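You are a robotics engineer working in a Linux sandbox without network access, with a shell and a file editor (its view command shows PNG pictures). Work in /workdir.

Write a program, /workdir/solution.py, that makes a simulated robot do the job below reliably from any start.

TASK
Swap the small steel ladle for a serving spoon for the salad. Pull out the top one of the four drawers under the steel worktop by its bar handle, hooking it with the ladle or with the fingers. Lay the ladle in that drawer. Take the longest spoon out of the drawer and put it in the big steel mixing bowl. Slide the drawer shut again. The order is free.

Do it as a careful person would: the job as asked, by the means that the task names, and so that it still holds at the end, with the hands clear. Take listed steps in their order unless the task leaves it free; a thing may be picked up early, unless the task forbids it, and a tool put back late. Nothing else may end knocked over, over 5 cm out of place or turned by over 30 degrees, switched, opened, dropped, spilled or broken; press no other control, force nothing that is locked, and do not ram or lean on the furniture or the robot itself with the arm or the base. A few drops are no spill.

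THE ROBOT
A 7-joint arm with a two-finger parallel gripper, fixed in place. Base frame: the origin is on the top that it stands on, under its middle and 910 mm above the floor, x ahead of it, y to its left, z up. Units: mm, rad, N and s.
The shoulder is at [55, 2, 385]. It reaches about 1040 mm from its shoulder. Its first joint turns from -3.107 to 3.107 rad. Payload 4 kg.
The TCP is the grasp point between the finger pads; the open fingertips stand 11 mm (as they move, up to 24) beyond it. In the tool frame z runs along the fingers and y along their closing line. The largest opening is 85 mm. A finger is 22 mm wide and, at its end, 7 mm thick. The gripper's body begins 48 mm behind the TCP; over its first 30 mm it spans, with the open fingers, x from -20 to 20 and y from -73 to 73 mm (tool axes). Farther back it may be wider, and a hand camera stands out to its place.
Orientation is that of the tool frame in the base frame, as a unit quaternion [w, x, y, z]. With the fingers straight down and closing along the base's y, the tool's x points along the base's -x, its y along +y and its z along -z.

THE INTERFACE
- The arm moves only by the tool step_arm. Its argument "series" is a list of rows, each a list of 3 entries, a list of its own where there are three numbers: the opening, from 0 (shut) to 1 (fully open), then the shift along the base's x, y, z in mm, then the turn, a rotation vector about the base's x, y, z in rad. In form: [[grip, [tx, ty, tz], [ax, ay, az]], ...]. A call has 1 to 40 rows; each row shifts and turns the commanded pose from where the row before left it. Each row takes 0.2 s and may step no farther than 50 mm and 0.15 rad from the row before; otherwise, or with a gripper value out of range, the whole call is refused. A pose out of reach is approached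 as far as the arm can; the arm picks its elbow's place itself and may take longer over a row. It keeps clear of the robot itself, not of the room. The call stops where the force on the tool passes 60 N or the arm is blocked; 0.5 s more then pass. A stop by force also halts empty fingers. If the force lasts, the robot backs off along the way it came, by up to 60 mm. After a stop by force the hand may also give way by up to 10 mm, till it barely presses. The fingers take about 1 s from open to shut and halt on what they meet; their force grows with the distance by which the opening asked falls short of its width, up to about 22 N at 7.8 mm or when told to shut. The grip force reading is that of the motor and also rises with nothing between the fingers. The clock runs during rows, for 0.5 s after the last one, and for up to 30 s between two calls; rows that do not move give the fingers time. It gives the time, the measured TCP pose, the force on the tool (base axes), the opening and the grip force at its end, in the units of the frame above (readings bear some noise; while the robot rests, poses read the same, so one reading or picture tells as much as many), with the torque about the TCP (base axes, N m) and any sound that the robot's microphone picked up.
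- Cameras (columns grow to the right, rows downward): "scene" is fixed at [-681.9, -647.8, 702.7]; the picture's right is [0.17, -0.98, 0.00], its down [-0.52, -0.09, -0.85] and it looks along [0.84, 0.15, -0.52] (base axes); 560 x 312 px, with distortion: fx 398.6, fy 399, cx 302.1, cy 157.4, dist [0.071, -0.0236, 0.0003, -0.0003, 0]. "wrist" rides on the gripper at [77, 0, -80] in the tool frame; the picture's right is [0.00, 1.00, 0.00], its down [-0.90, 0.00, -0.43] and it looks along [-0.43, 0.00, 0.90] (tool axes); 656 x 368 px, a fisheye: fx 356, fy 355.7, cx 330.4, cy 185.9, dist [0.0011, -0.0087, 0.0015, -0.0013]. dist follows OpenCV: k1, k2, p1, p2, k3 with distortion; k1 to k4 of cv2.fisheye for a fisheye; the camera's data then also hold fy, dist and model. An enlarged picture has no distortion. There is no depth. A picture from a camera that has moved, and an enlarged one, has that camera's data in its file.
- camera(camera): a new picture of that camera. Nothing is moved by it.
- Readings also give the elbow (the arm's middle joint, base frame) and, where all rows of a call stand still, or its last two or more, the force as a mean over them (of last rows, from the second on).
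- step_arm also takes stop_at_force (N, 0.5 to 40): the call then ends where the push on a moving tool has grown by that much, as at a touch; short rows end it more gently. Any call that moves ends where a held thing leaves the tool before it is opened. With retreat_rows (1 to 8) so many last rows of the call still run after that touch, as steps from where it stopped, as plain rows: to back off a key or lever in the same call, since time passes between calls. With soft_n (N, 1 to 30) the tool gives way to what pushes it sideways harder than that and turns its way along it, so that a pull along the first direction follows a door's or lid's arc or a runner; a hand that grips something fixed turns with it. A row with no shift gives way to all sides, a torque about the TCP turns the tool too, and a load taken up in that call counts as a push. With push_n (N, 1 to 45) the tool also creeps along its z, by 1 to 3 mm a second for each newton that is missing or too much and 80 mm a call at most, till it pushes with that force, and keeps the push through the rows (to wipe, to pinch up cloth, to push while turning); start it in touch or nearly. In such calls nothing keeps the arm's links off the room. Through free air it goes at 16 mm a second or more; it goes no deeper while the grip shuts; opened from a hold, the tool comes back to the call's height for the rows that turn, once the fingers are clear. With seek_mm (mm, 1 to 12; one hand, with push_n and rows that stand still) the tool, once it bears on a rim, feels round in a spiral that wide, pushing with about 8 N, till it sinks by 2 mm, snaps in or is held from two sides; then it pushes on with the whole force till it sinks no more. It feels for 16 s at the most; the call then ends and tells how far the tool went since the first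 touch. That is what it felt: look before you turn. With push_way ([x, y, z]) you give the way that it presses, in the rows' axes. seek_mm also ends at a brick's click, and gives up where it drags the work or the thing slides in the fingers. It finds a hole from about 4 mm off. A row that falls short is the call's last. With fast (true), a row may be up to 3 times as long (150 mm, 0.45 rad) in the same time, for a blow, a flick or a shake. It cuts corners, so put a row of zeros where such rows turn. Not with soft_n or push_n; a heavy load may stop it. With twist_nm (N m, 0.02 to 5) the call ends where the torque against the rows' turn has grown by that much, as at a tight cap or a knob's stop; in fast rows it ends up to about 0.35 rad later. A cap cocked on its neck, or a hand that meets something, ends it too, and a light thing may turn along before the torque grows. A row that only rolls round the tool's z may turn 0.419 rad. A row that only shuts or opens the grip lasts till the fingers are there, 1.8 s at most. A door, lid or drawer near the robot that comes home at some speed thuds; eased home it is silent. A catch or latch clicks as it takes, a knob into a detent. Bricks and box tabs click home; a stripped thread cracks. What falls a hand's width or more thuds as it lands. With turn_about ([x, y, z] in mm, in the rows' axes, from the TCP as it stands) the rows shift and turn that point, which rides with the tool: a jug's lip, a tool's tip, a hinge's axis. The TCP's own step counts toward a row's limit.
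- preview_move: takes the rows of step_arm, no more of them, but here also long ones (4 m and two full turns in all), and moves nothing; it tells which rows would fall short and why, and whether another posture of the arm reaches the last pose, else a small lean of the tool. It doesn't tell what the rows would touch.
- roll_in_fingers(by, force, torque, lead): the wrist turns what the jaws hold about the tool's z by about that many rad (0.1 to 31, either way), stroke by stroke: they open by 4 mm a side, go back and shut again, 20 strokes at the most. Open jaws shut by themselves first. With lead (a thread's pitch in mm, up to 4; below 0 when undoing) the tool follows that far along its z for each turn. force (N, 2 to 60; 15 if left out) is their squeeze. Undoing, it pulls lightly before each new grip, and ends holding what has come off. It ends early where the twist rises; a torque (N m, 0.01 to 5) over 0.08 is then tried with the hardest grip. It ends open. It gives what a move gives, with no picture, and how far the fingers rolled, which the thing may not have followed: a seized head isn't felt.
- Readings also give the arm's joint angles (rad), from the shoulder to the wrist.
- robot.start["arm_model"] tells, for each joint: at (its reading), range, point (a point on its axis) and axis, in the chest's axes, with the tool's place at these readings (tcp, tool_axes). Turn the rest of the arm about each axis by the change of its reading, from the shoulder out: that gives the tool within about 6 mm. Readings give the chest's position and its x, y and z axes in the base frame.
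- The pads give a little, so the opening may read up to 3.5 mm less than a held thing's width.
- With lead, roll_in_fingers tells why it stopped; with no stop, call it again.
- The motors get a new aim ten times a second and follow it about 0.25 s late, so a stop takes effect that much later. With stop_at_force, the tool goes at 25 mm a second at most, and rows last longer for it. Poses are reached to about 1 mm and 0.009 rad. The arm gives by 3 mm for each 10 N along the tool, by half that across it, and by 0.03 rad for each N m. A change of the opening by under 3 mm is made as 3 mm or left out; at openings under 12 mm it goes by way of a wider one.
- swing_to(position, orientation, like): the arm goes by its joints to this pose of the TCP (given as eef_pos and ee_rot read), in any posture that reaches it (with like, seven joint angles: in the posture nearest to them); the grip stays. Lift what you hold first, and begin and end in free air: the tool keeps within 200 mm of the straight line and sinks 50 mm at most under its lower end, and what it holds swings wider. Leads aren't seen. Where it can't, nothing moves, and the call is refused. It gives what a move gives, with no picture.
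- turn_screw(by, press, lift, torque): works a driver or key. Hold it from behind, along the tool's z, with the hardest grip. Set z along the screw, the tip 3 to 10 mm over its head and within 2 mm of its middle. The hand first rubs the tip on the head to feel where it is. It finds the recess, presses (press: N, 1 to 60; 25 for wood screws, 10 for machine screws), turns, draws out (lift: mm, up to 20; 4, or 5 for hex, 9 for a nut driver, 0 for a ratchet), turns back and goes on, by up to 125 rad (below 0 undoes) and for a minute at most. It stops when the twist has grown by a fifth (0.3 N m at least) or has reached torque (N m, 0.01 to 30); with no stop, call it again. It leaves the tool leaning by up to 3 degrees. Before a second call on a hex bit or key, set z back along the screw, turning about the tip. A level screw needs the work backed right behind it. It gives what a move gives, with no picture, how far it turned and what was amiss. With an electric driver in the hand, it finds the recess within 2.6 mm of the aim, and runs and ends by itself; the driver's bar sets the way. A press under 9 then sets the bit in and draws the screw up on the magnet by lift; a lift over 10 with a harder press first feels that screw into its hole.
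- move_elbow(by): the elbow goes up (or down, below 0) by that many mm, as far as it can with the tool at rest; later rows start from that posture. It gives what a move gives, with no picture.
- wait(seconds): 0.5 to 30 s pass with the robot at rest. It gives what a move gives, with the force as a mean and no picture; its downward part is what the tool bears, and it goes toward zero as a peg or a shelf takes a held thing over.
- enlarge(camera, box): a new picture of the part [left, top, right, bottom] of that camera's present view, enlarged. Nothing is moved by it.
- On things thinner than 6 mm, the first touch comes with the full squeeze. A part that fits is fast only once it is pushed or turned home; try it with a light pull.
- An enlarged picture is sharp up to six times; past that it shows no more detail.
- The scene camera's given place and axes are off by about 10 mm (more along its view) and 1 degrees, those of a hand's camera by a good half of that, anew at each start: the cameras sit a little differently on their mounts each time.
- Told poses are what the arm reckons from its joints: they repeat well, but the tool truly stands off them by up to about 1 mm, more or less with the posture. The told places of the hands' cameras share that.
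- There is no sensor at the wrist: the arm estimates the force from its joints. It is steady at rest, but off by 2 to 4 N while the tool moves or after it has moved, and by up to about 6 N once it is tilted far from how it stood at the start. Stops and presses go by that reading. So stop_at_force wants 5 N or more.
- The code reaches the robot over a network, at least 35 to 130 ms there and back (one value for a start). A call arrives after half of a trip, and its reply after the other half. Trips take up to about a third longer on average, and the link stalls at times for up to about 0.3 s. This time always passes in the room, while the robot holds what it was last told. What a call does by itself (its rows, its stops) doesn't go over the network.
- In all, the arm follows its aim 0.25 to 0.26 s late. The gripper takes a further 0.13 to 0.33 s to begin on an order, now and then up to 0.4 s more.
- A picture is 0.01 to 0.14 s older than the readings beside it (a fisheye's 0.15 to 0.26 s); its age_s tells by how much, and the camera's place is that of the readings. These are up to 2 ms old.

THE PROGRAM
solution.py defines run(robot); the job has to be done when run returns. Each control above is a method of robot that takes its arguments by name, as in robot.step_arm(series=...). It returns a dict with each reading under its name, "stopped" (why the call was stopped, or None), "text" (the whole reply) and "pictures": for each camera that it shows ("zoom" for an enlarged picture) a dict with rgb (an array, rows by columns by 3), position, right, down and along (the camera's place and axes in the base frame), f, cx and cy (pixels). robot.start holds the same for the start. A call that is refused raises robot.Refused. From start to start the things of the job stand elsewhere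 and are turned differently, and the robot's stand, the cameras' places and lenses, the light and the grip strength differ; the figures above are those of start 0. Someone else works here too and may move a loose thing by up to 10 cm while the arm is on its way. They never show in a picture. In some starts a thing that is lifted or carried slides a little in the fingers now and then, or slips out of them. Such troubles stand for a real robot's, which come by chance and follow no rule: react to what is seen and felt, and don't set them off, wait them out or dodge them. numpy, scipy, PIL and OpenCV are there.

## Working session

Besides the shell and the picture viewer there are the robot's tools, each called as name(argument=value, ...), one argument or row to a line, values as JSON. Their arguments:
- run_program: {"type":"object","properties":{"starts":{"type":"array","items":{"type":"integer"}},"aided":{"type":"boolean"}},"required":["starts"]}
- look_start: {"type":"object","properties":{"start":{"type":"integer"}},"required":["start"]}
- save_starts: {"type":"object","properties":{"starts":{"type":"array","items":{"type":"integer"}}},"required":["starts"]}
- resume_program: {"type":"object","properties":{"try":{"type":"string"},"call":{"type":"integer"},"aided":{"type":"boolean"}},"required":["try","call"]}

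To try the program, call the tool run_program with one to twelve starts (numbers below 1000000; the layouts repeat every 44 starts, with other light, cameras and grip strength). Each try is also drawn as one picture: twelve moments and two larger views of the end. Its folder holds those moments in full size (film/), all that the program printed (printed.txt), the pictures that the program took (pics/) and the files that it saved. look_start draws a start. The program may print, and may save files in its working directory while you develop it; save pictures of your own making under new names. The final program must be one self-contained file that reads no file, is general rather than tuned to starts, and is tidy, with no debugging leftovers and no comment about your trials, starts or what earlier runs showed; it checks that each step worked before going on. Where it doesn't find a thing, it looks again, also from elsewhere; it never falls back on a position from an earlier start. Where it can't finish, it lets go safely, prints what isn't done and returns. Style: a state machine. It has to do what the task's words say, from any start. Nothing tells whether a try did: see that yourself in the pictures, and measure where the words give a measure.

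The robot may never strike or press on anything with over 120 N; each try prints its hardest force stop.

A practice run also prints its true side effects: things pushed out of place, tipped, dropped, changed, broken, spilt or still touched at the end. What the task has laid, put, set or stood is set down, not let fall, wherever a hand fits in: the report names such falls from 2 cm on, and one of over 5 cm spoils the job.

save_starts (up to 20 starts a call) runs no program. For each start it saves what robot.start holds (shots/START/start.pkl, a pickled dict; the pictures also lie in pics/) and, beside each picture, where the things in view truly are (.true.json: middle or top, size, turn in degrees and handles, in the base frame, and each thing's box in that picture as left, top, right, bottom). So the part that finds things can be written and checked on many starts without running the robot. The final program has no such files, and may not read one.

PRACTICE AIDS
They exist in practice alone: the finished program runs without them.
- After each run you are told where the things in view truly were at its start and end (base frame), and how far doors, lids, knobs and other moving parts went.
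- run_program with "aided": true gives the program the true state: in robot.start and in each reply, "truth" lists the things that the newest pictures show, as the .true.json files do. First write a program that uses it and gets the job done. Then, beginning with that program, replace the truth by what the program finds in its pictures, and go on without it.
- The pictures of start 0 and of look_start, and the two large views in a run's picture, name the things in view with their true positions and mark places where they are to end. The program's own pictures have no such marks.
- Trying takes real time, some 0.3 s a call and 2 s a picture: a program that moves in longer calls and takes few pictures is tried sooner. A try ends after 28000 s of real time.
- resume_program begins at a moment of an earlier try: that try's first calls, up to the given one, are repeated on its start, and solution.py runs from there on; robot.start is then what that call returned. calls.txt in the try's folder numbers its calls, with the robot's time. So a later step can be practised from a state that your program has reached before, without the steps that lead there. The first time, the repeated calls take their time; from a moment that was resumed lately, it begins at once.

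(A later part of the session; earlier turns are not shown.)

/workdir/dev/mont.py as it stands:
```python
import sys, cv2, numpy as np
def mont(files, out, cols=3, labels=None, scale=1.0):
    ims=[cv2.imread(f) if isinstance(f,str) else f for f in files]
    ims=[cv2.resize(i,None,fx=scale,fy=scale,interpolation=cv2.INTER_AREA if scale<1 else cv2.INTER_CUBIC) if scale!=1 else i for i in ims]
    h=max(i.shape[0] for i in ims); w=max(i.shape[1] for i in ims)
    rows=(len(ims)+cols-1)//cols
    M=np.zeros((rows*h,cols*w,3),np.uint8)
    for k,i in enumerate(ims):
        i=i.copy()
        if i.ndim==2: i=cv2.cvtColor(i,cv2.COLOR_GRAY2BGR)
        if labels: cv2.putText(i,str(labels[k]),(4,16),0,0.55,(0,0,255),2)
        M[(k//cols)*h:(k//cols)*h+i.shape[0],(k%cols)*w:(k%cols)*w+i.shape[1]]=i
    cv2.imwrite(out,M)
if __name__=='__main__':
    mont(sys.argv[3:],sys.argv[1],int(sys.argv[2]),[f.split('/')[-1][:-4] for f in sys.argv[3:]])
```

run_program(
  starts=[1047,1048,1049,1050,1051,1052,1053,1054,1055,1056,1057,1058],
)

```text
start 1047: the program ran to its end; ended at 367 s after 180 calls; force stops 0; side effects: none; picture: runs/060_start1047/film.png
truly, at the start (base frame, mm): top drawer middle [550.0, -127.0, -131.0], slid to 0.0 (shut 0.0, open 475.0); sauce ladle middle [455.0, 28.0, 30.0], turned -12.0 degrees; steel mixing bowl middle [853.0, -141.0, 63.0], turned 119.0 degrees
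truly, at the end (base frame, mm): top drawer middle [550.0, -127.0, -131.0], slid to 0.0 (shut 0.0, open 475.0); serving spoon middle [899.0, -182.0, 85.0], turned 140.0 degrees; steel mixing bowl middle [853.0, -141.0, 63.0], turned 119.0 degrees; toaster oven temperature dial middle [678.0, -323.0, 192.0], turned to 0.0 degrees (shut 0.0, open 270.0); toaster oven door middle [899.0, -337.0, 143.0], turned to -0.0 degrees (shut 0.0, open 88.0); toaster oven timer dial middle [678.0, -323.0, 94.0], turned to 0.0 degrees (shut 0.0, open 270.0); toaster oven middle [860.0, -497.0, 130.0], turned 180.0 degrees; tongs middle [600.0, -301.0, 15.0], turned -89.0 degrees
truly, parts that move: top drawer slides from 0 (shut) to 475 (open) mm: 0 at the start, 0 to 465 on the way, 0 at the end; toaster oven temperature dial turns from 0 (shut) to 270 (open) degrees: 0 at the start, 0 to 0 on the way, 0 at the end; toaster oven timer dial turns from 0 (shut) to 270 (open) degrees: 0 at the start, 0 to 0 on the way, 0 at the end; toaster oven door turns from 0 (shut) to 88 (open) degrees: -0 at the start, -0 to -0 on the way, -0 at the end; second drawer slides from 0 (shut) to 475 (open) mm: 0 at the start, 0 to 0 on the way, 0 at the end; third drawer slides from 0 (shut) to 475 (open) mm: 0 at the start, 0 to 0 on the way, 0 at the end; induction hob heat dial turns from 210 (shut) to 0 (open) degrees: 210 at the start, 210 to 210 on the way, 210 at the end
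Done.

start 1048: the program ran to its end; ended at 329 s after 170 calls; force stops 0; side effects: none; picture: runs/060_start1048/film.png
truly, at the start (base frame, mm): top drawer middle [650.0, 127.0, -131.0], slid to 0.0 (shut 0.0, open 475.0); sauce ladle middle [762.0, 57.0, 30.0], turned -141.0 degrees; steel mixing bowl middle [520.0, 40.0, 63.0], turned 0.0 degrees
truly, at the end (base frame, mm): top drawer middle [650.0, 127.0, -131.0], slid to 0.0 (shut 0.0, open 475.0); serving spoon middle [499.0, 97.0, 85.0], turned -69.0 degrees; steel mixing bowl middle [520.0, 40.0, 63.0], turned 0.0 degrees; toaster oven temperature dial middle [522.0, 323.0, 192.0], turned to 0.0 degrees (shut 0.0, open 270.0)
truly, parts that move: top drawer slides from 0 (shut) to 475 (open) mm: 0 at the start, 0 to 454.8 on the way, 0 at the end; toaster oven temperature dial turns from 0 (shut) to 270 (open) degrees: 0 at the start, 0 to 0 on the way, 0 at the end; toaster oven door turns from 0 (shut) to 88 (open) degrees: -0 at the start, -0 to -0 on the way, -0 at the end; toaster oven timer dial turns from 0 (shut) to 270 (open) degrees: 0 at the start, 0 to 0 on the way, 0 at the end; second drawer slides from 0 (shut) to 475 (open) mm: 0 at the start, 0 to 0 on the way, 0 at the end; third drawer slides from 0 (shut) to 475 (open) mm: 0 at the start, 0 to 0 on the way, 0 at the end
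Done.

start 1049: the program ran to its end; ended at 369 s after 176 calls; force stops 0; side effects: none; picture: runs/060_start1049/film.png
truly, at the start (base frame, mm): top drawer middle [750.0, 127.0, -131.0], slid to 0.0 (shut 0.0, open 475.0); sauce ladle middle [959.0, 45.0, 30.0], turned 150.0 degrees; steel mixing bowl middle [448.0, 31.0, 63.0], turned -79.0 degrees
truly, at the end (base frame, mm): top drawer middle [750.0, 127.0, -131.0], slid to 0.0 (shut 0.0, open 475.0); serving spoon middle [440.0, 89.0, 84.0], turned -78.0 degrees; steel mixing bowl middle [448.0, 31.0, 63.0], turned -79.0 degrees; toaster oven door middle [401.0, 337.0, 143.0], turned to -0.0 degrees (shut 0.0, open 88.0); toaster oven temperature dial middle [622.0, 323.0, 192.0], turned to 0.0 degrees (shut 0.0, open 270.0)
truly, parts that move: top drawer slides from 0 (shut) to 475 (open) mm: 0 at the start, 0 to 370.3 on the way, 0 at the end; toaster oven temperature dial turns from 0 (shut) to 270 (open) degrees: 0 at the start, 0 to 0 on the way, 0 at the end; toaster oven door turns from 0 (shut) to 88 (open) degrees: -0 at the start, -0 to -0 on the way, -0 at the end; toaster oven timer dial turns from 0 (shut) to 270 (open) degrees: 0 at the start, 0 to 0 on the way, 0 at the end; second drawer slides from 0 (shut) to 475 (open) mm: 0 at the start, 0 to 0 on the way, 0 at the end; third drawer slides from 0 (shut) to 475 (open) mm: 0 at the start, 0 to 0 on the way, 0 at the end; induction hob heat dial turns from 210 (shut) to 0 (open) degrees: 210 at the start, 210 to 210 on the way, 210 at the end
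Done.

start 1050: the program ran to its end; ended at 473 s after 225 calls; force stops 0; side effects: none; picture: runs/060_start1050/film.png
truly, at the start (base frame, mm): top drawer middle [479.0, -370.0, -131.0], slid to 0.0 (shut 0.0, open 475.0); sauce ladle middle [575.0, -636.0, 30.0], turned 157.0 degrees; steel mixing bowl middle [268.0, -231.0, 63.0], turned -42.0 degrees; toaster oven door middle [381.0, 25.0, 143.0], turned to -0.0 degrees (shut 0.0, open 88.0); toaster oven temperature dial middle [526.0, -141.0, 192.0], turned to 0.0 degrees (shut 0.0, open 270.0)
truly, at the end (base frame, mm): top drawer middle [479.0, -370.0, -131.0], slid to 0.0 (shut 0.0, open 475.0); serving spoon middle [296.0, -180.0, 84.0], turned -120.0 degrees; steel mixing bowl middle [268.0, -231.0, 63.0], turned -42.0 degrees; toaster oven temperature dial middle [526.0, -141.0, 192.0], turned to 0.0 degrees (shut 0.0, open 270.0); toaster oven door middle [381.0, 25.0, 143.0], turned to -0.0 degrees (shut 0.0, open 88.0)
truly, parts that move: top drawer slides from 0 (shut) to 475 (open) mm: 0 at the start, 0 to 383.7 on the way, 0 at the end; toaster oven door turns from 0 (shut) to 88 (open) degrees: -0 at the start, -0 to -0 on the way, -0 at the end; toaster oven temperature dial turns from 0 (shut) to 270 (open) degrees: 0 at the start, 0 to 0 on the way, 0 at the end; toaster oven timer dial turns from 0 (shut) to 270 (open) degrees: 0 at the start, 0 to 0 on the way, 0 at the end; second drawer slides from 0 (shut) to 475 (open) mm: 0 at the start, 0 to 0 on the way, 0 at the end; third drawer slides from 0 (shut) to 475 (open) mm: 0 at the start, 0 to 0 on the way, 0 at the end; induction hob heat dial turns from 210 (shut) to 0 (open) degrees: 210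 at the start, 210 to 210 on the way, 210 at the end
LAY_LADLE: the ladle has left the fingers
Done.

start 1051: the program ran to its end; ended at 352 s after 174 calls; force stops 0; side effects: none; picture: runs/060_start1051/film.png
truly, at the start (base frame, mm): top drawer middle [550.0, -127.0, -131.0], slid to 0.0 (shut 0.0, open 475.0); sauce ladle middle [295.0, -45.0, 30.0], turned -112.0 degrees; steel mixing bowl middle [680.0, -40.0, 63.0], turned 180.0 degrees
truly, at the end (base frame, mm): top drawer middle [550.0, -127.0, -131.0], slid to 0.0 (shut 0.0, open 475.0); serving spoon middle [680.0, -100.0, 85.0], turned 91.0 degrees; steel mixing bowl middle [680.0, -40.0, 63.0], turned 180.0 degrees; toaster oven temperature dial middle [678.0, -323.0, 192.0], turned to 0.0 degrees (shut 0.0, open 270.0); toaster oven timer dial middle [678.0, -323.0, 94.0], turned to 0.0 degrees (shut 0.0, open 270.0)
truly, parts that move: top drawer slides from 0 (shut) to 475 (open) mm: 0 at the start, 0 to 465.5 on the way, 0 at the end; toaster oven temperature dial turns from 0 (shut) to 270 (open) degrees: 0 at the start, 0 to 0 on the way, 0 at the end; toaster oven timer dial turns from 0 (shut) to 270 (open) degrees: 0 at the start, 0 to 0 on the way, 0 at the end; toaster oven door turns from 0 (shut) to 88 (open) degrees: -0 at the start, -0 to -0 on the way, -0 at the end; second drawer slides from 0 (shut) to 475 (open) mm: 0 at the start, 0 to 0 on the way, 0 at the end; third drawer slides from 0 (shut) to 475 (open) mm: 0 at the start, 0 to 0 on the way, 0 at the end
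Done.

start 1052: the program ran to its end; ended at 348 s after 175 calls; force stops 0; side effects: none; picture: runs/060_start1052/film.png
truly, at the start (base frame, mm): top drawer middle [650.0, 127.0, -131.0], slid to 0.0 (shut 0.0, open 475.0); sauce ladle middle [853.0, 20.0, 30.0], turned -97.0 degrees; steel mixing bowl middle [520.0, 40.0, 63.0], turned 0.0 degrees
truly, at the end (base frame, mm): top drawer middle [650.0, 127.0, -131.0], slid to 0.0 (shut 0.0, open 475.0); serving spoon middle [496.0, 97.0, 85.0], turned -69.0 degrees; steel mixing bowl middle [520.0, 40.0, 63.0], turned 0.0 degrees; toaster oven temperature dial middle [522.0, 323.0, 192.0], turned to 0.0 degrees (shut 0.0, open 270.0); toaster oven timer dial middle [522.0, 323.0, 94.0], turned to 0.0 degrees (shut 0.0, open 270.0); toaster oven door middle [301.0, 337.0, 143.0], turned to -0.0 degrees (shut 0.0, open 88.0)
truly, parts that move: top drawer slides from 0 (shut) to 475 (open) mm: 0 at the start, 0 to 455.2 on the way, 0 at the end; toaster oven temperature dial turns from 0 (shut) to 270 (open) degrees: 0 at the start, 0 to 0 on the way, 0 at the end; toaster oven door turns from 0 (shut) to 88 (open) degrees: -0 at the start, -0 to -0 on the way, -0 at the end; toaster oven timer dial turns from 0 (shut) to 270 (open) degrees: 0 at the start, 0 to 0 on the way, 0 at the end; second drawer slides from 0 (shut) to 475 (open) mm: 0 at the start, 0 to 0 on the way, 0 at the end; third drawer slides from 0 (shut) to 475 (open) mm: 0 at the start, 0 to 0 on the way, 0 at the end
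Done.

start 1053: the program ran to its end; ended at 343 s after 170 calls; force stops 0; side effects: none; picture: runs/060_start1053/film.png
truly, at the start (base frame, mm): top drawer middle [370.0, 549.0, -131.0], slid to 0.0 (shut 0.0, open 475.0); sauce ladle middle [615.0, 614.0, 30.0], turned -63.0 degrees; steel mixing bowl middle [330.0, 329.0, 63.0], turned -138.0 degrees
truly, at the end (base frame, mm): top drawer middle [370.0, 549.0, -131.0], slid to 0.0 (shut 0.0, open 475.0); serving spoon middle [278.0, 360.0, 85.0], turned -28.0 degrees; steel mixing bowl middle [330.0, 329.0, 63.0], turned -138.0 degrees; toaster oven temperature dial middle [141.0, 597.0, 192.0], turned to 0.0 degrees (shut 0.0, open 270.0); toaster oven door middle [-25.0, 451.0, 143.0], turned to -0.0 degrees (shut 0.0, open 88.0)
truly, parts that move: top drawer slides from 0 (shut) to 475 (open) mm: 0 at the start, 0 to 467.2 on the way, 0 at the end; toaster oven temperature dial turns from 0 (shut) to 270 (open) degrees: 0 at the start, 0 to 0 on the way, 0 at the end; toaster oven door turns from 0 (shut) to 88 (open) degrees: -0 at the start, -0 to -0 on the way, -0 at the end; toaster oven timer dial turns from 0 (shut) to 270 (open) degrees: 0 at the start, 0 to 0 on the way, 0 at the end; second drawer slides from 0 (shut) to 475 (open) mm: 0 at the start, 0 to 0 on the way, 0 at the end; third drawer slides from 0 (shut) to 475 (open) mm: 0 at the start, 0 to 0 on the way, 0 at the end
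Done.

start 1054: the program ran to its end; ended at 551 s after 260 calls; force stops 0; side effects: none; picture: runs/060_start1054/film.png
truly, at the start (base frame, mm): top drawer middle [550.0, -127.0, -131.0], slid to 0.0 (shut 0.0, open 475.0); sauce ladle middle [415.0, -97.0, 30.0], turned 11.0 degrees; steel mixing bowl middle [818.0, -151.0, 63.0], turned -14.0 degrees
truly, at the end (base frame, mm): top drawer middle [550.0, -127.0, -131.0], slid to 0.0 (shut 0.0, open 475.0); serving spoon middle [876.0, -147.0, 83.0], turned -160.0 degrees; steel mixing bowl middle [818.0, -151.0, 63.0], turned -14.0 degrees; toaster oven temperature dial middle [678.0, -323.0, 192.0], turned to 0.0 degrees (shut 0.0, open 270.0); toaster oven door middle [899.0, -337.0, 143.0], turned to -0.0 degrees (shut 0.0, open 88.0); toaster oven timer dial middle [678.0, -323.0, 94.0], turned to 0.0 degrees (shut 0.0, open 270.0)
truly, parts that move: top drawer slides from 0 (shut) to 475 (open) mm: 0 at the start, 0 to 464.9 on the way, 0 at the end; toaster oven temperature dial turns from 0 (shut) to 270 (open) degrees: 0 at the start, 0 to 0 on the way, 0 at the end; toaster oven timer dial turns from 0 (shut) to 270 (open) degrees: 0 at the start, 0 to 0 on the way, 0 at the end; toaster oven door turns from 0 (shut) to 88 (open) degrees: -0 at the start, -0 to -0 on the way, -0 at the end; second drawer slides from 0 (shut) to 475 (open) mm: 0 at the start, 0 to 0 on the way, 0 at the end; third drawer slides from 0 (shut) to 475 (open) mm: 0 at the start, 0 to 0 on the way, 0 at the end; induction hob heat dial turns from 210 (shut) to 0 (open) degrees: 210 at the start, 210 to 210 on the way, 210 at the end
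PUT_SPOON: the spoon has left the fingers
TAKE_LADLE: the ladle does not lie between the fingers as planned
Done.

start 1055: the program ran to its end; ended at 333 s after 166 calls; force stops 0; side effects: none; picture: runs/060_start1055/film.png
truly, at the start (base frame, mm): top drawer middle [370.0, 549.0, -131.0], slid to 0.0 (shut 0.0, open 475.0); sauce ladle middle [646.0, 635.0, 30.0], turned -108.0 degrees; steel mixing bowl middle [221.0, 329.0, 63.0], turned -66.0 degrees
truly, at the end (base frame, mm): top drawer middle [370.0, 549.0, -131.0], slid to 0.0 (shut 0.0, open 475.0); serving spoon middle [162.0, 349.0, 85.0], turned -20.0 degrees; steel mixing bowl middle [221.0, 329.0, 63.0], turned -66.0 degrees; toaster oven temperature dial middle [141.0, 597.0, 192.0], turned to 0.0 degrees (shut 0.0, open 270.0); toaster oven door middle [-25.0, 451.0, 143.0], turned to -0.0 degrees (shut 0.0, open 88.0); toaster oven timer dial middle [141.0, 597.0, 94.0], turned to 0.0 degrees (shut 0.0, open 270.0)
truly, parts that move: top drawer slides from 0 (shut) to 475 (open) mm: 0 at the start, 0 to 467.5 on the way, 0 at the end; toaster oven temperature dial turns from 0 (shut) to 270 (open) degrees: 0 at the start, 0 to 0 on the way, 0 at the end; toaster oven door turns from 0 (shut) to 88 (open) degrees: -0 at the start, -0 to -0 on the way, -0 at the end; toaster oven timer dial turns from 0 (shut) to 270 (open) degrees: 0 at the start, 0 to 0 on the way, 0 at the end; second drawer slides from 0 (shut) to 475 (open) mm: 0 at the start, 0 to 0 on the way, 0 at the end; third drawer slides from 0 (shut) to 475 (open) mm: 0 at the start, 0 to 0 on the way, 0 at the end; induction hob heat dial turns from 210 (shut) to 0 (open) degrees: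 210 at the start, 210 to 210 on the way, 210 at the end
Done.

start 1056: the program ran to its end; ended at 340 s after 170 calls; force stops 0; side effects: none; picture: runs/060_start1056/film.png
truly, at the start (base frame, mm): top drawer middle [549.0, -370.0, -131.0], slid to 0.0 (shut 0.0, open 475.0); sauce ladle middle [613.0, -463.0, 30.0], turned 138.0 degrees; steel mixing bowl middle [254.0, -158.0, 63.0], turned 144.0 degrees
truly, at the end (base frame, mm): top drawer middle [549.0, -370.0, -131.0], slid to 0.0 (shut 0.0, open 475.0); serving spoon middle [263.0, -95.0, 85.0], turned -100.0 degrees; steel mixing bowl middle [254.0, -158.0, 63.0], turned 144.0 degrees; toaster oven door middle [451.0, 25.0, 143.0], turned to -0.0 degrees (shut 0.0, open 88.0); toaster oven temperature dial middle [597.0, -141.0, 192.0], turned to 0.0 degrees (shut 0.0, open 270.0)
truly, parts that move: top drawer slides from 0 (shut) to 475 (open) mm: 0 at the start, 0 to 401.4 on the way, 0 at the end; toaster oven temperature dial turns from 0 (shut) to 270 (open) degrees: 0 at the start, 0 to 0 on the way, 0 at the end; toaster oven door turns from 0 (shut) to 88 (open) degrees: -0 at the start, -0 to -0 on the way, -0 at the end; toaster oven timer dial turns from 0 (shut) to 270 (open) degrees: 0 at the start, 0 to 0 on the way, 0 at the end; second drawer slides from 0 (shut) to 475 (open) mm: 0 at the start, 0 to 0 on the way, 0 at the end; third drawer slides from 0 (shut) to 475 (open) mm: 0 at the start, 0 to 0 on the way, 0 at the end; induction hob heat dial turns from 210 (shut) to 0 (open) degrees: 210 at the start, 210 to 210 on the way, 210 at the end
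Done.

start 1057: the program ran to its end; ended at 464 s after 228 calls; force stops 0; side effects: none; picture: runs/060_start1057/film.png
truly, at the start (base frame, mm): top drawer middle [370.0, 549.0, -131.0], slid to 0.0 (shut 0.0, open 475.0); sauce ladle middle [617.0, 583.0, 30.0], turned 173.0 degrees; steel mixing bowl middle [280.0, 279.0, 63.0], turned -136.0 degrees
truly, at the end (base frame, mm): top drawer middle [370.0, 549.0, -131.0], slid to 0.0 (shut 0.0, open 475.0); serving spoon middle [236.0, 321.0, 84.0], turned -33.0 degrees; steel mixing bowl middle [280.0, 279.0, 63.0], turned -136.0 degrees; toaster oven temperature dial middle [141.0, 597.0, 192.0], turned to 0.0 degrees (shut 0.0, open 270.0); toaster oven door middle [-25.0, 451.0, 143.0], turned to -0.0 degrees (shut 0.0, open 88.0)
truly, parts that move: top drawer slides from 0 (shut) to 475 (open) mm: 0 at the start, 0 to 467.4 on the way, 0 at the end; toaster oven temperature dial turns from 0 (shut) to 270 (open) degrees: 0 at the start, 0 to 0 on the way, 0 at the end; toaster oven door turns from 0 (shut) to 88 (open) degrees: -0 at the start, -0 to -0 on the way, -0 at the end; toaster oven timer dial turns from 0 (shut) to 270 (open) degrees: 0 at the start, 0 to 0 on the way, 0 at the end; second drawer slides from 0 (shut) to 475 (open) mm: 0 at the start, 0 to 0 on the way, 0 at the end; third drawer slides from 0 (shut) to 475 (open) mm: 0 at the start, 0 to 0 on the way, 0 at the end
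LAY_LADLE: the ladle has left the fingers
Done.

start 1058: the program ran to its end; ended at 417 s after 209 calls; force stops 0; side effects: none; picture: runs/060_start1058/film.png
truly, at the start (base frame, mm): top drawer middle [600.0, 127.0, -131.0], slid to 0.0 (shut 0.0, open 475.0); sauce ladle middle [733.0, -6.0, 30.0], turned -147.0 degrees; steel mixing bowl middle [349.0, 66.0, 63.0], turned -71.0 degrees
truly, at the end (base frame, mm): top drawer middle [600.0, 127.0, -131.0], slid to 0.0 (shut 0.0, open 475.0); serving spoon middle [318.0, 125.0, 87.0], turned -59.0 degrees; steel mixing bowl middle [349.0, 66.0, 63.0], turned -71.0 degrees; toaster oven temperature dial middle [472.0, 323.0, 192.0], turned to 0.0 degrees (shut 0.0, open 270.0); toaster oven door middle [251.0, 337.0, 143.0], turned to -0.0 degrees (shut 0.0, open 88.0); toaster oven timer dial middle [472.0, 323.0, 94.0], turned to 0.0 degrees (shut 0.0, open 270.0)
truly, parts that move: top drawer slides from 0 (shut) to 475 (open) mm: 0 at the start, 0 to 466.1 on the way, 0 at the end; toaster oven temperature dial turns from 0 (shut) to 270 (open) degrees: 0 at the start, 0 to 0 on the way, 0 at the end; toaster oven timer dial turns from 0 (shut) to 270 (open) degrees: 0 at the start, 0 to 0 on the way, 0 at the end; toaster oven door turns from 0 (shut) to 88 (open) degrees: -0 at the start, -0 to -0 on the way, -0 at the end; second drawer slides from 0 (shut) to 475 (open) mm: 0 at the start, 0 to 0 on the way, 0 at the end; third drawer slides from 0 (shut) to 475 (open) mm: 0 at the start, 0 to 0 on the way, 0 at the end; induction hob heat dial turns from 210 (shut) to 0 (open) degrees: 210 at the start, 210 to 210 on the way, 210 at the end
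LAY_LADLE: the ladle has left the fingers
Done.
```

```bash
cd /workdir; cat dev/ends.py; timeout 200 python dev/ends.py '060_*'
```

```text
"""ends.py glob: for each try, the picture after laying the ladle and the last picture"""
import sys,glob; sys.path.insert(0,'/workdir/dev')
from mont import mont
ims=[];lab=[]
for d in sorted(glob.glob('/workdir/runs/'+sys.argv[1])):
    Z=sorted(glob.glob(d+'/pics/*zoom.png')); ims+=[Z[-4],Z[-1]]; lab+=[d.split('start')[1],'end']
mont(ims,'/workdir/dev/m.png',8,lab,.33)
```

View /workdir/dev/m.png

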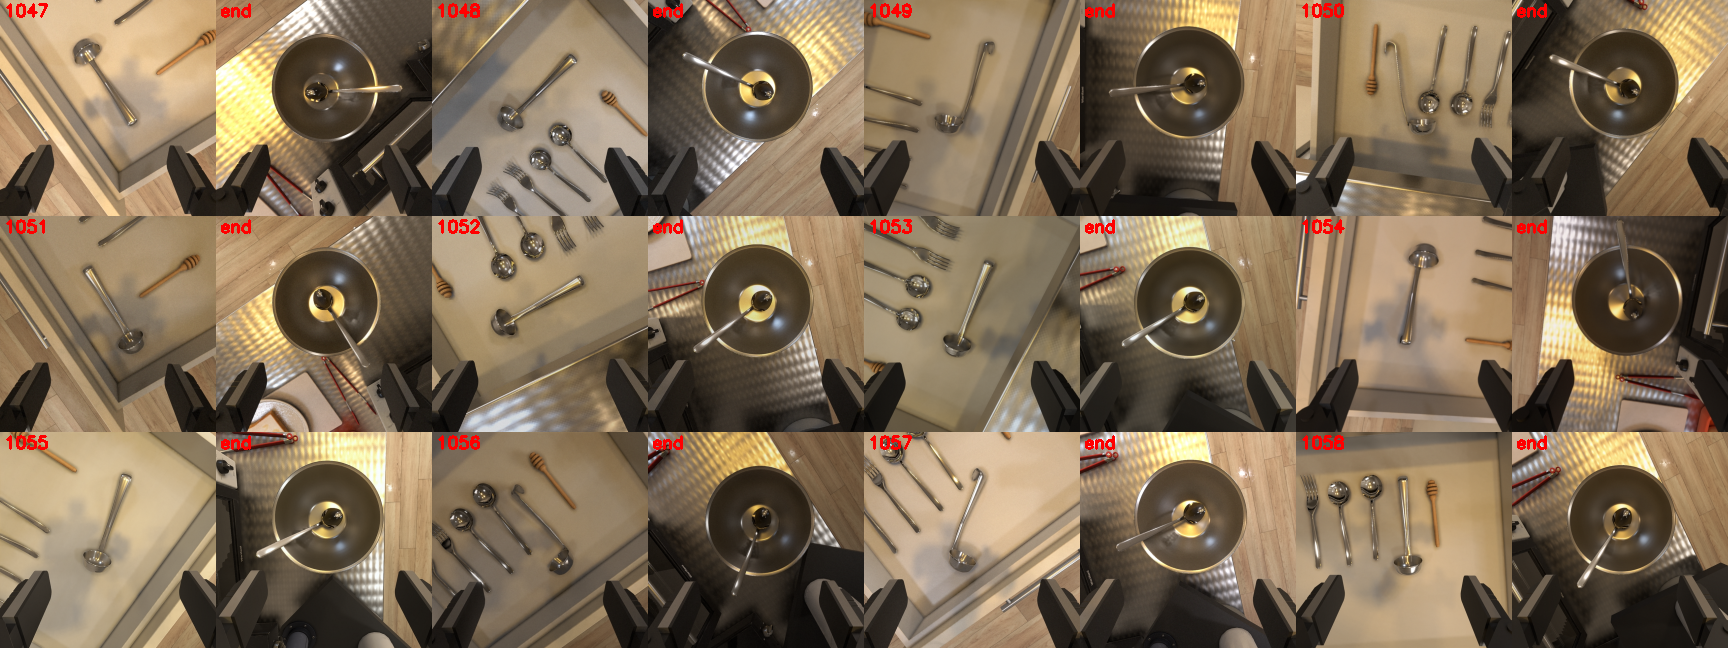

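run_program(
  starts=[1059,1060,1061,1062,1063,1064,1065,1066,1067,1068,1069,1070],
)

```text
start 1059: the program ran to its end; ended at 334 s after 169 calls; force stops 0; side effects: none; picture: runs/061_start1059/film.png
truly, at the start (base frame, mm): top drawer middle [650.0, 77.0, -131.0], slid to 0.0 (shut 0.0, open 475.0); sauce ladle middle [749.0, -15.0, 30.0], turned -62.0 degrees; steel mixing bowl middle [520.0, -10.0, 63.0], turned 0.0 degrees; toaster oven door middle [301.0, 287.0, 143.0], turned to -0.0 degrees (shut 0.0, open 88.0)
truly, at the end (base frame, mm): top drawer middle [650.0, 77.0, -131.0], slid to 0.0 (shut 0.0, open 475.0); serving spoon middle [508.0, 50.0, 85.0], turned -80.0 degrees; steel mixing bowl middle [520.0, -10.0, 63.0], turned 0.0 degrees; toaster oven temperature dial middle [522.0, 273.0, 192.0], turned to 0.0 degrees (shut 0.0, open 270.0)
truly, parts that move: top drawer slides from 0 (shut) to 475 (open) mm: 0 at the start, 0 to 406.7 on the way, 0 at the end; toaster oven door turns from 0 (shut) to 88 (open) degrees: -0 at the start, -0 to -0 on the way, -0 at the end; toaster oven temperature dial turns from 0 (shut) to 270 (open) degrees: 0 at the start, 0 to 0 on the way, 0 at the end; toaster oven timer dial turns from 0 (shut) to 270 (open) degrees: 0 at the start, 0 to 0 on the way, 0 at the end; second drawer slides from 0 (shut) to 475 (open) mm: 0 at the start, 0 to 0 on the way, 0 at the end; third drawer slides from 0 (shut) to 475 (open) mm: 0 at the start, 0 to 0 on the way, 0 at the end
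Done.

start 1060: the program ran to its end; ended at 2452 s after 800 calls; force stops 0; side effects: honey dipper was pushed out of place; sauce ladle was dropped, not set down; picture: runs/061_start1060/film.png
truly, at the start (base frame, mm): top drawer middle [585.0, -405.0, -131.0], slid to 0.0 (shut 0.0, open 475.0); sauce ladle middle [639.0, -664.0, 30.0], turned 148.0 degrees; steel mixing bowl middle [431.0, -375.0, 63.0], turned -45.0 degrees; toaster oven temperature dial middle [632.0, -176.0, 192.0], turned to 0.0 degrees (shut 0.0, open 270.0); toaster oven timer dial middle [632.0, -176.0, 94.0], turned to 0.0 degrees (shut 0.0, open 270.0); toaster oven door middle [487.0, -10.0, 143.0], turned to -0.0 degrees (shut 0.0, open 88.0); tongs middle [673.0, -247.0, 15.0], turned 46.0 degrees
truly, at the end (base frame, mm): top drawer middle [585.0, -405.0, -131.0], slid to -0.0 (shut 0.0, open 475.0); serving spoon middle [476.0, -336.0, 84.0], turned -141.0 degrees; steel mixing bowl middle [431.0, -375.0, 63.0], turned -45.0 degrees; toaster oven temperature dial middle [632.0, -176.0, 192.0], turned to 0.0 degrees (shut 0.0, open 270.0); toaster oven timer dial middle [632.0, -176.0, 94.0], turned to 0.0 degrees (shut 0.0, open 270.0); toaster oven door middle [487.0, -10.0, 143.0], turned to -0.0 degrees (shut 0.0, open 88.0)
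truly, parts that move: top drawer slides from 0 (shut) to 475 (open) mm: 0 at the start, 0 to 357.3 on the way, -0 at the end; toaster oven temperature dial turns from 0 (shut) to 270 (open) degrees: 0 at the start, 0 to 0 on the way, 0 at the end; toaster oven timer dial turns from 0 (shut) to 270 (open) degrees: 0 at the start, 0 to 0 on the way, 0 at the end; toaster oven door turns from 0 (shut) to 88 (open) degrees: -0 at the start, -0 to -0 on the way, -0 at the end; second drawer slides from 0 (shut) to 475 (open) mm: 0 at the start, 0 to 0 on the way, 0 at the end; third drawer slides from 0 (shut) to 475 (open) mm: 0 at the start, 0 to 0 on the way, 0 at the end; induction hob heat dial turns from 210 (shut) to 0 (open) degrees: 210 at the start, 210 to 210 on the way, 210 at the end
LAY_LADLE: the ladle has left the fingers
TAKE_LADLE: the ladle is no longer to be seen
TAKE_LADLE: no grasp of the ladle is in reach
TAKE_LADLE: the ladle is no longer to be seen
TAKE_LADLE: no grasp of the ladle is in reach
TAKE_LADLE: no grasp of the ladle is in reach
Done.

start 1061: the program ran to its end; ended at 369 s after 191 calls; force stops 0; side effects: none; picture: runs/061_start1061/film.png
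truly, at the start (base frame, mm): top drawer middle [700.0, 127.0, -131.0], slid to 0.0 (shut 0.0, open 475.0); sauce ladle middle [788.0, -6.0, 30.0], turned 108.0 degrees; steel mixing bowl middle [425.0, 31.0, 63.0], turned -157.0 degrees
truly, at the end (base frame, mm): top drawer middle [700.0, 127.0, -131.0], slid to -0.0 (shut 0.0, open 475.0); serving spoon middle [471.0, 71.0, 85.0], turned -141.0 degrees; steel mixing bowl middle [425.0, 31.0, 63.0], turned -157.0 degrees; toaster oven door middle [351.0, 337.0, 143.0], turned to -0.0 degrees (shut 0.0, open 88.0); toaster oven temperature dial middle [572.0, 323.0, 192.0], turned to 0.0 degrees (shut 0.0, open 270.0)
truly, parts that move: top drawer slides from 0 (shut) to 475 (open) mm: 0 at the start, 0 to 415 on the way, -0 at the end; toaster oven temperature dial turns from 0 (shut) to 270 (open) degrees: 0 at the start, 0 to 0 on the way, 0 at the end; toaster oven door turns from 0 (shut) to 88 (open) degrees: -0 at the start, -0 to -0 on the way, -0 at the end; toaster oven timer dial turns from 0 (shut) to 270 (open) degrees: 0 at the start, 0 to 0 on the way, 0 at the end; second drawer slides from 0 (shut) to 475 (open) mm: 0 at the start, 0 to 0 on the way, 0 at the end; third drawer slides from 0 (shut) to 475 (open) mm: 0 at the start, 0 to 0 on the way, 0 at the end
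Done.

start 1062: the program ran to its end; ended at 367 s after 176 calls; force stops 0; side effects: none; picture: runs/061_start1062/film.png
truly, at the start (base frame, mm): top drawer middle [650.0, 127.0, -131.0], slid to 0.0 (shut 0.0, open 475.0); sauce ladle middle [875.0, 4.0, 30.0], turned 133.0 degrees; steel mixing bowl middle [366.0, 112.0, 63.0], turned -41.0 degrees
truly, at the end (base frame, mm): top drawer middle [650.0, 127.0, -131.0], slid to 0.0 (shut 0.0, open 475.0); serving spoon middle [323.0, 161.0, 86.0], turned -52.0 degrees; steel mixing bowl middle [366.0, 112.0, 63.0], turned -41.0 degrees; toaster oven door middle [301.0, 337.0, 143.0], turned to -0.0 degrees (shut 0.0, open 88.0); toaster oven temperature dial middle [522.0, 323.0, 192.0], turned to 0.0 degrees (shut 0.0, open 270.0); toaster oven timer dial middle [522.0, 323.0, 94.0], turned to 0.0 degrees (shut 0.0, open 270.0)
truly, parts that move: top drawer slides from 0 (shut) to 475 (open) mm: 0 at the start, 0 to 456.3 on the way, 0 at the end; toaster oven temperature dial turns from 0 (shut) to 270 (open) degrees: 0 at the start, 0 to 0 on the way, 0 at the end; toaster oven door turns from 0 (shut) to 88 (open) degrees: -0 at the start, -0 to -0 on the way, -0 at the end; toaster oven timer dial turns from 0 (shut) to 270 (open) degrees: 0 at the start, 0 to 0 on the way, 0 at the end; second drawer slides from 0 (shut) to 475 (open) mm: 0 at the start, 0 to 0 on the way, 0 at the end; third drawer slides from 0 (shut) to 475 (open) mm: 0 at the start, 0 to 0 on the way, 0 at the end; induction hob heat dial turns from 210 (shut) to 0 (open) degrees: 210 at the start, 210 to 210 on the way, 210 at the end
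Done.

start 1063: the program ran to its end; ended at 342 s after 178 calls; force stops 0; side effects: none; picture: runs/061_start1063/film.png
truly, at the start (base frame, mm): top drawer middle [550.0, -127.0, -131.0], slid to 0.0 (shut 0.0, open 475.0); sauce ladle middle [335.0, -55.0, 30.0], turned -4.0 degrees; steel mixing bowl middle [917.0, -69.0, 63.0], turned 99.0 degrees
truly, at the end (base frame, mm): top drawer middle [550.0, -127.0, -131.0], slid to 0.0 (shut 0.0, open 475.0); serving spoon middle [973.0, -71.0, 83.0], turned -179.0 degrees; steel mixing bowl middle [917.0, -69.0, 63.0], turned 99.0 degrees; toaster oven temperature dial middle [678.0, -323.0, 192.0], turned to 0.0 degrees (shut 0.0, open 270.0); toaster oven door middle [899.0, -337.0, 143.0], turned to -0.0 degrees (shut 0.0, open 88.0); toaster oven timer dial middle [678.0, -323.0, 94.0], turned to 0.0 degrees (shut 0.0, open 270.0)
truly, parts that move: top drawer slides from 0 (shut) to 475 (open) mm: 0 at the start, 0 to 463.5 on the way, 0 at the end; toaster oven temperature dial turns from 0 (shut) to 270 (open) degrees: 0 at the start, 0 to 0 on the way, 0 at the end; toaster oven timer dial turns from 0 (shut) to 270 (open) degrees: 0 at the start, 0 to 0 on the way, 0 at the end; toaster oven door turns from 0 (shut) to 88 (open) degrees: -0 at the start, -0 to -0 on the way, -0 at the end; second drawer slides from 0 (shut) to 475 (open) mm: 0 at the start, 0 to 0 on the way, 0 at the end; third drawer slides from 0 (shut) to 475 (open) mm: 0 at the start, 0 to 0 on the way, 0 at the end; induction hob heat dial turns from 210 (shut) to 0 (open) degrees: 210 at the start, 210 to 210 on the way, 210 at the end
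Done.

start 1064: the program ran to its end; ended at 352 s after 174 calls; force stops 0; side effects: none; picture: runs/061_start1064/film.png
truly, at the start (base frame, mm): sauce ladle middle [914.0, 32.0, 30.0], turned -81.0 degrees; steel mixing bowl middle [441.0, 18.0, 63.0], turned -101.0 degrees; toaster oven temperature dial middle [572.0, 323.0, 192.0], turned to 0.0 degrees (shut 0.0, open 270.0); toaster oven door middle [351.0, 337.0, 143.0], turned to -0.0 degrees (shut 0.0, open 88.0); toaster oven timer dial middle [572.0, 323.0, 94.0], turned to 0.0 degrees (shut 0.0, open 270.0)
truly, at the end (base frame, mm): serving spoon middle [418.0, 79.0, 86.0], turned -68.0 degrees; steel mixing bowl middle [441.0, 18.0, 63.0], turned -101.0 degrees; toaster oven temperature dial middle [572.0, 323.0, 192.0], turned to 0.0 degrees (shut 0.0, open 270.0); toaster oven door middle [351.0, 337.0, 143.0], turned to -0.0 degrees (shut 0.0, open 88.0)
truly, parts that move: toaster oven temperature dial turns from 0 (shut) to 270 (open) degrees: 0 at the start, 0 to 0 on the way, 0 at the end; toaster oven door turns from 0 (shut) to 88 (open) degrees: -0 at the start, -0 to -0 on the way, -0 at the end; toaster oven timer dial turns from 0 (shut) to 270 (open) degrees: 0 at the start, 0 to 0 on the way, 0 at the end; top drawer slides from 0 (shut) to 475 (open) mm: 0 at the start, 0 to 414.6 on the way, 0 at the end; second drawer slides from 0 (shut) to 475 (open) mm: 0 at the start, 0 to 0 on the way, 0 at the end; third drawer slides from 0 (shut) to 475 (open) mm: 0 at the start, 0 to 0 on the way, 0 at the end; induction hob heat dial turns from 210 (shut) to 0 (open) degrees: 210 at the start, 210 to 210 on the way, 210 at the end
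Done.

start 1065: the program ran to its end; ended at 343 s after 178 calls; force stops 0; side effects: none; picture: runs/061_start1065/film.png
truly, at the start (base frame, mm): top drawer middle [479.0, -370.0, -131.0], slid to 0.0 (shut 0.0, open 475.0); sauce ladle middle [572.0, -636.0, 30.0], turned -75.0 degrees; steel mixing bowl middle [204.0, -226.0, 63.0], turned 38.0 degrees; toaster oven door middle [381.0, 25.0, 143.0], turned to -0.0 degrees (shut 0.0, open 88.0); toaster oven temperature dial middle [526.0, -141.0, 192.0], turned to 0.0 degrees (shut 0.0, open 270.0)
truly, at the end (base frame, mm): top drawer middle [479.0, -370.0, -131.0], slid to 0.0 (shut 0.0, open 475.0); serving spoon middle [236.0, -168.0, 87.0], turned -118.0 degrees; steel mixing bowl middle [204.0, -226.0, 63.0], turned 38.0 degrees; toaster oven door middle [381.0, 25.0, 143.0], turned to -0.0 degrees (shut 0.0, open 88.0); toaster oven temperature dial middle [526.0, -141.0, 192.0], turned to 0.0 degrees (shut 0.0, open 270.0)
truly, parts that move: top drawer slides from 0 (shut) to 475 (open) mm: 0 at the start, 0 to 382.6 on the way, 0 at the end; toaster oven door turns from 0 (shut) to 88 (open) degrees: -0 at the start, -0 to -0 on the way, -0 at the end; toaster oven temperature dial turns from 0 (shut) to 270 (open) degrees: 0 at the start, 0 to 0 on the way, 0 at the end; toaster oven timer dial turns from 0 (shut) to 270 (open) degrees: 0 at the start, 0 to 0 on the way, 0 at the end; second drawer slides from 0 (shut) to 475 (open) mm: 0 at the start, 0 to 0 on the way, 0 at the end; third drawer slides from 0 (shut) to 475 (open) mm: 0 at the start, 0 to 0 on the way, 0 at the end; induction hob heat dial turns from 210 (shut) to 0 (open) degrees: 210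 at the start, 210 to 210 on the way, 210 at the end
Done.

start 1066: the program ran to its end; ended at 396 s after 206 calls; force stops 0; side effects: none; picture: runs/061_start1066/film.png
truly, at the start (base frame, mm): top drawer middle [650.0, -127.0, -131.0], slid to 0.0 (shut 0.0, open 475.0); sauce ladle middle [347.0, 36.0, 30.0], turned 21.0 degrees; steel mixing bowl middle [780.0, -40.0, 63.0], turned 180.0 degrees
truly, at the end (base frame, mm): top drawer middle [650.0, -127.0, -131.0], slid to -0.0 (shut 0.0, open 475.0); serving spoon middle [792.0, -101.0, 85.0], turned 100.0 degrees; steel mixing bowl middle [780.0, -40.0, 63.0], turned 180.0 degrees; toaster oven temperature dial middle [778.0, -323.0, 192.0], turned to 0.0 degrees (shut 0.0, open 270.0); toaster oven timer dial middle [778.0, -323.0, 94.0], turned to 0.0 degrees (shut 0.0, open 270.0)
truly, parts that move: top drawer slides from 0 (shut) to 475 (open) mm: 0 at the start, 0 to 451.4 on the way, -0 at the end; toaster oven temperature dial turns from 0 (shut) to 270 (open) degrees: 0 at the start, 0 to 0 on the way, 0 at the end; toaster oven timer dial turns from 0 (shut) to 270 (open) degrees: 0 at the start, 0 to 0 on the way, 0 at the end; toaster oven door turns from 0 (shut) to 88 (open) degrees: -0 at the start, -0 to -0 on the way, -0 at the end; second drawer slides from 0 (shut) to 475 (open) mm: 0 at the start, 0 to 0 on the way, 0 at the end; third drawer slides from 0 (shut) to 475 (open) mm: 0 at the start, 0 to 0 on the way, 0 at the end
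TAKE_SPOON: the spoon has left the fingers
Done.

start 1067: the program ran to its end; ended at 350 s after 174 calls; force stops 0; side effects: none; picture: runs/061_start1067/film.png
truly, at the start (base frame, mm): top drawer middle [650.0, -127.0, -131.0], slid to 0.0 (shut 0.0, open 475.0); sauce ladle middle [581.0, -28.0, 30.0], turned 128.0 degrees; steel mixing bowl middle [885.0, -25.0, 63.0], turned -90.0 degrees; toaster oven temperature dial middle [778.0, -323.0, 192.0], turned to 0.0 degrees (shut 0.0, open 270.0); honey bread middle [388.0, -299.0, 27.0]; large plate middle [392.0, -299.0, 23.0], turned -180.0 degrees; foil sheet middle [391.0, -303.0, 18.0], its own corners [[448.0, -241.0, 19.0], [328.0, -243.0, 18.0], [330.0, -361.0, 19.0], [453.0, -363.0, 20.0]], 100% lying open; chopping board middle [406.0, -297.0, 6.0], turned -180.0 degrees
truly, at the end (base frame, mm): top drawer middle [650.0, -127.0, -131.0], slid to 0.0 (shut 0.0, open 475.0); serving spoon middle [947.0, -37.0, 85.0], turned 170.0 degrees; steel mixing bowl middle [885.0, -25.0, 63.0], turned -90.0 degrees; toaster oven temperature dial middle [778.0, -323.0, 192.0], turned to 0.0 degrees (shut 0.0, open 270.0); toaster oven timer dial middle [778.0, -323.0, 94.0], turned to 0.0 degrees (shut 0.0, open 270.0); toaster oven door middle [999.0, -337.0, 143.0], turned to -0.0 degrees (shut 0.0, open 88.0)
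truly, parts that move: top drawer slides from 0 (shut) to 475 (open) mm: 0 at the start, 0 to 454 on the way, 0 at the end; toaster oven temperature dial turns from 0 (shut) to 270 (open) degrees: 0 at the start, 0 to 0 on the way, 0 at the end; toaster oven timer dial turns from 0 (shut) to 270 (open) degrees: 0 at the start, 0 to 0 on the way, 0 at the end; toaster oven door turns from 0 (shut) to 88 (open) degrees: -0 at the start, -0 to -0 on the way, -0 at the end; second drawer slides from 0 (shut) to 475 (open) mm: 0 at the start, 0 to 0 on the way, 0 at the end; third drawer slides from 0 (shut) to 475 (open) mm: 0 at the start, 0 to 0 on the way, 0 at the end; induction hob heat dial turns from 210 (shut) to 0 (open) degrees: 210 at the start, 210 to 210 on the way, 210 at the end
Done.

start 1068: the program ran to its end; ended at 324 s after 215 calls; force stops 0; side effects: none; picture: runs/061_start1068/film.png
truly, at the start (base frame, mm): top drawer middle [550.0, -127.0, -131.0], slid to 0.0 (shut 0.0, open 475.0); sauce ladle middle [454.0, -46.0, 30.0], turned -118.0 degrees; steel mixing bowl middle [832.0, -25.0, 63.0], turned -86.0 degrees
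truly, at the end (base frame, mm): top drawer middle [550.0, 337.0, -131.0], slid to 463.8 (shut 0.0, open 475.0); sauce ladle middle [454.0, -46.0, 30.0], turned -118.0 degrees; top drawer inside top [550.0, 271.0, -150.0], turned 180.0 degrees; serving spoon middle [390.0, 361.0, -139.0], turned -90.0 degrees; steel mixing bowl middle [832.0, -25.0, 63.0], turned -86.0 degrees; toaster oven temperature dial middle [678.0, -323.0, 192.0], turned to 0.0 degrees (shut 0.0, open 270.0); toaster oven door middle [899.0, -337.0, 143.0], turned to -0.0 degrees (shut 0.0, open 88.0)
truly, parts that move: top drawer slides from 0 (shut) to 475 (open) mm: 0 at the start, 0 to 463.8 on the way, 463.8 at the end; toaster oven temperature dial turns from 0 (shut) to 270 (open) degrees: 0 at the start, 0 to 0 on the way, 0 at the end; toaster oven timer dial turns from 0 (shut) to 270 (open) degrees: 0 at the start, 0 to 0 on the way, 0 at the end; toaster oven door turns from 0 (shut) to 88 (open) degrees: -0 at the start, -0 to -0 on the way, -0 at the end; second drawer slides from 0 (shut) to 475 (open) mm: 0 at the start, 0 to 0 on the way, 0 at the end; third drawer slides from 0 (shut) to 475 (open) mm: 0 at the start, 0 to 0 on the way, 0 at the end
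DRAW_OUT: the drawer's handle is not to be seen
DRAW_OUT: the drawer's handle is not to be seen
DRAW_OUT: the drawer's handle is not to be seen
DRAW_OUT: the drawer's handle is not to be seen
DRAW_OUT: the drawer's handle is not to be seen
SHUT_DRAWER: the drawer's handle is not to be seen
SHUT_DRAWER: the drawer's handle is not to be seen
SHUT_DRAWER: the drawer's handle is not to be seen
SHUT_DRAWER: the drawer's handle is not to be seen
SHUT_DRAWER: the drawer's handle is not to be seen
Not done: the longest spoon is not in the bowl; the ladle is not in the drawer; the drawer is not shut.

start 1069: the program ran to its end; ended at 323 s after 166 calls; force stops 0; side effects: none; picture: runs/061_start1069/film.png
truly, at the start (base frame, mm): top drawer middle [650.0, 127.0, -131.0], slid to 0.0 (shut 0.0, open 475.0); sauce ladle middle [857.0, -19.0, 30.0], turned 25.0 degrees; steel mixing bowl middle [520.0, 40.0, 63.0], turned 0.0 degrees
truly, at the end (base frame, mm): top drawer middle [650.0, 127.0, -131.0], slid to 0.0 (shut 0.0, open 475.0); serving spoon middle [506.0, 101.0, 85.0], turned -79.0 degrees; steel mixing bowl middle [520.0, 40.0, 63.0], turned 0.0 degrees; toaster oven temperature dial middle [522.0, 323.0, 192.0], turned to 0.0 degrees (shut 0.0, open 270.0); toaster oven timer dial middle [522.0, 323.0, 94.0], turned to 0.0 degrees (shut 0.0, open 270.0); toaster oven door middle [301.0, 337.0, 143.0], turned to -0.0 degrees (shut 0.0, open 88.0)
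truly, parts that move: top drawer slides from 0 (shut) to 475 (open) mm: 0 at the start, 0 to 456.3 on the way, 0 at the end; toaster oven temperature dial turns from 0 (shut) to 270 (open) degrees: 0 at the start, 0 to 0 on the way, 0 at the end; toaster oven door turns from 0 (shut) to 88 (open) degrees: -0 at the start, -0 to -0 on the way, -0 at the end; toaster oven timer dial turns from 0 (shut) to 270 (open) degrees: 0 at the start, 0 to 0 on the way, 0 at the end; second drawer slides from 0 (shut) to 475 (open) mm: 0 at the start, 0 to 0 on the way, 0 at the end; third drawer slides from 0 (shut) to 475 (open) mm: 0 at the start, 0 to 0 on the way, 0 at the end
Done.

start 1070: the program ran to its end; ended at 435 s after 211 calls; force stops 0; side effects: none; picture: runs/061_start1070/film.png
truly, at the start (base frame, mm): top drawer middle [550.0, -127.0, -131.0], slid to 0.0 (shut 0.0, open 475.0); sauce ladle middle [389.0, -85.0, 30.0], turned -27.0 degrees; steel mixing bowl middle [680.0, -40.0, 63.0], turned 180.0 degrees; toaster oven temperature dial middle [678.0, -323.0, 192.0], turned to 0.0 degrees (shut 0.0, open 270.0)
truly, at the end (base frame, mm): top drawer middle [550.0, -127.0, -131.0], slid to -0.0 (shut 0.0, open 475.0); serving spoon middle [736.0, -19.0, 84.0], turned -159.0 degrees; steel mixing bowl middle [680.0, -40.0, 63.0], turned 180.0 degrees; toaster oven temperature dial middle [678.0, -323.0, 192.0], turned to 0.0 degrees (shut 0.0, open 270.0); toaster oven timer dial middle [678.0, -323.0, 94.0], turned to 0.0 degrees (shut 0.0, open 270.0)
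truly, parts that move: top drawer slides from 0 (shut) to 475 (open) mm: 0 at the start, 0 to 465.4 on the way, -0 at the end; toaster oven temperature dial turns from 0 (shut) to 270 (open) degrees: 0 at the start, 0 to 0 on the way, 0 at the end; toaster oven timer dial turns from 0 (shut) to 270 (open) degrees: 0 at the start, 0 to 0 on the way, 0 at the end; toaster oven door turns from 0 (shut) to 88 (open) degrees: -0 at the start, -0 to -0 on the way, -0 at the end; second drawer slides from 0 (shut) to 475 (open) mm: 0 at the start, 0 to 0 on the way, 0 at the end; third drawer slides from 0 (shut) to 475 (open) mm: 0 at the start, 0 to 0 on the way, 0 at the end
TAKE_LADLE: the ladle does not lie between the fingers as planned
Done.
```

```bash
cd /workdir; ls runs/061_start1068/pics | head -60 | tr '\n' ' '; python - <<'E'
import sys,glob; sys.path.insert(0,'/workdir/dev')
from mont import mont
F=sorted(glob.glob('/workdir/runs/061_start1068/pics/*.png'))[2:]
ids=list(range(5,17))
mont([F[i] for i in ids],'/workdir/dev/m.png',4,[F[i].split('/')[-1] for i in ids],.55)
E
```

```text
000_scene.json 000_scene.png 000_wrist.json 000_wrist.png 006_wrist.json 006_wrist.png 010_wrist.json 010_wrist.png 013_wrist.json 013_wrist.png 018_wrist.json 018_wrist.png 023_wrist.json 023_wrist.png 028_wrist.json 028_wrist.png 036_zoom.json 036_zoom.png 041_zoom.json 041_zoom.png 045_zoom.json 045_zoom.png 068_zoom.json 068_zoom.png 072_zoom.json 072_zoom.png 090_zoom.json 090_zoom.png 093_zoom.json 093_zoom.png 098_zoom.json 098_zoom.png 101_zoom.json 101_zoom.png 106_zoom.json 106_zoom.png 109_zoom.json 109_zoom.png 114_zoom.json 114_zoom.png 117_zoom.json 117_zoom.png 122_zoom.json 122_zoom.png 125_zoom.json 125_zoom.png 130_zoom.json 130_zoom.png 133_zoom.json 133_zoom.png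 138_zoom.json 138_zoom.png 141_zoom.json 141_zoom.png 146_zoom.json 146_zoom.png 149_zoom.json 149_zoom.png 154_zoom.json 154_zoom.png 
```

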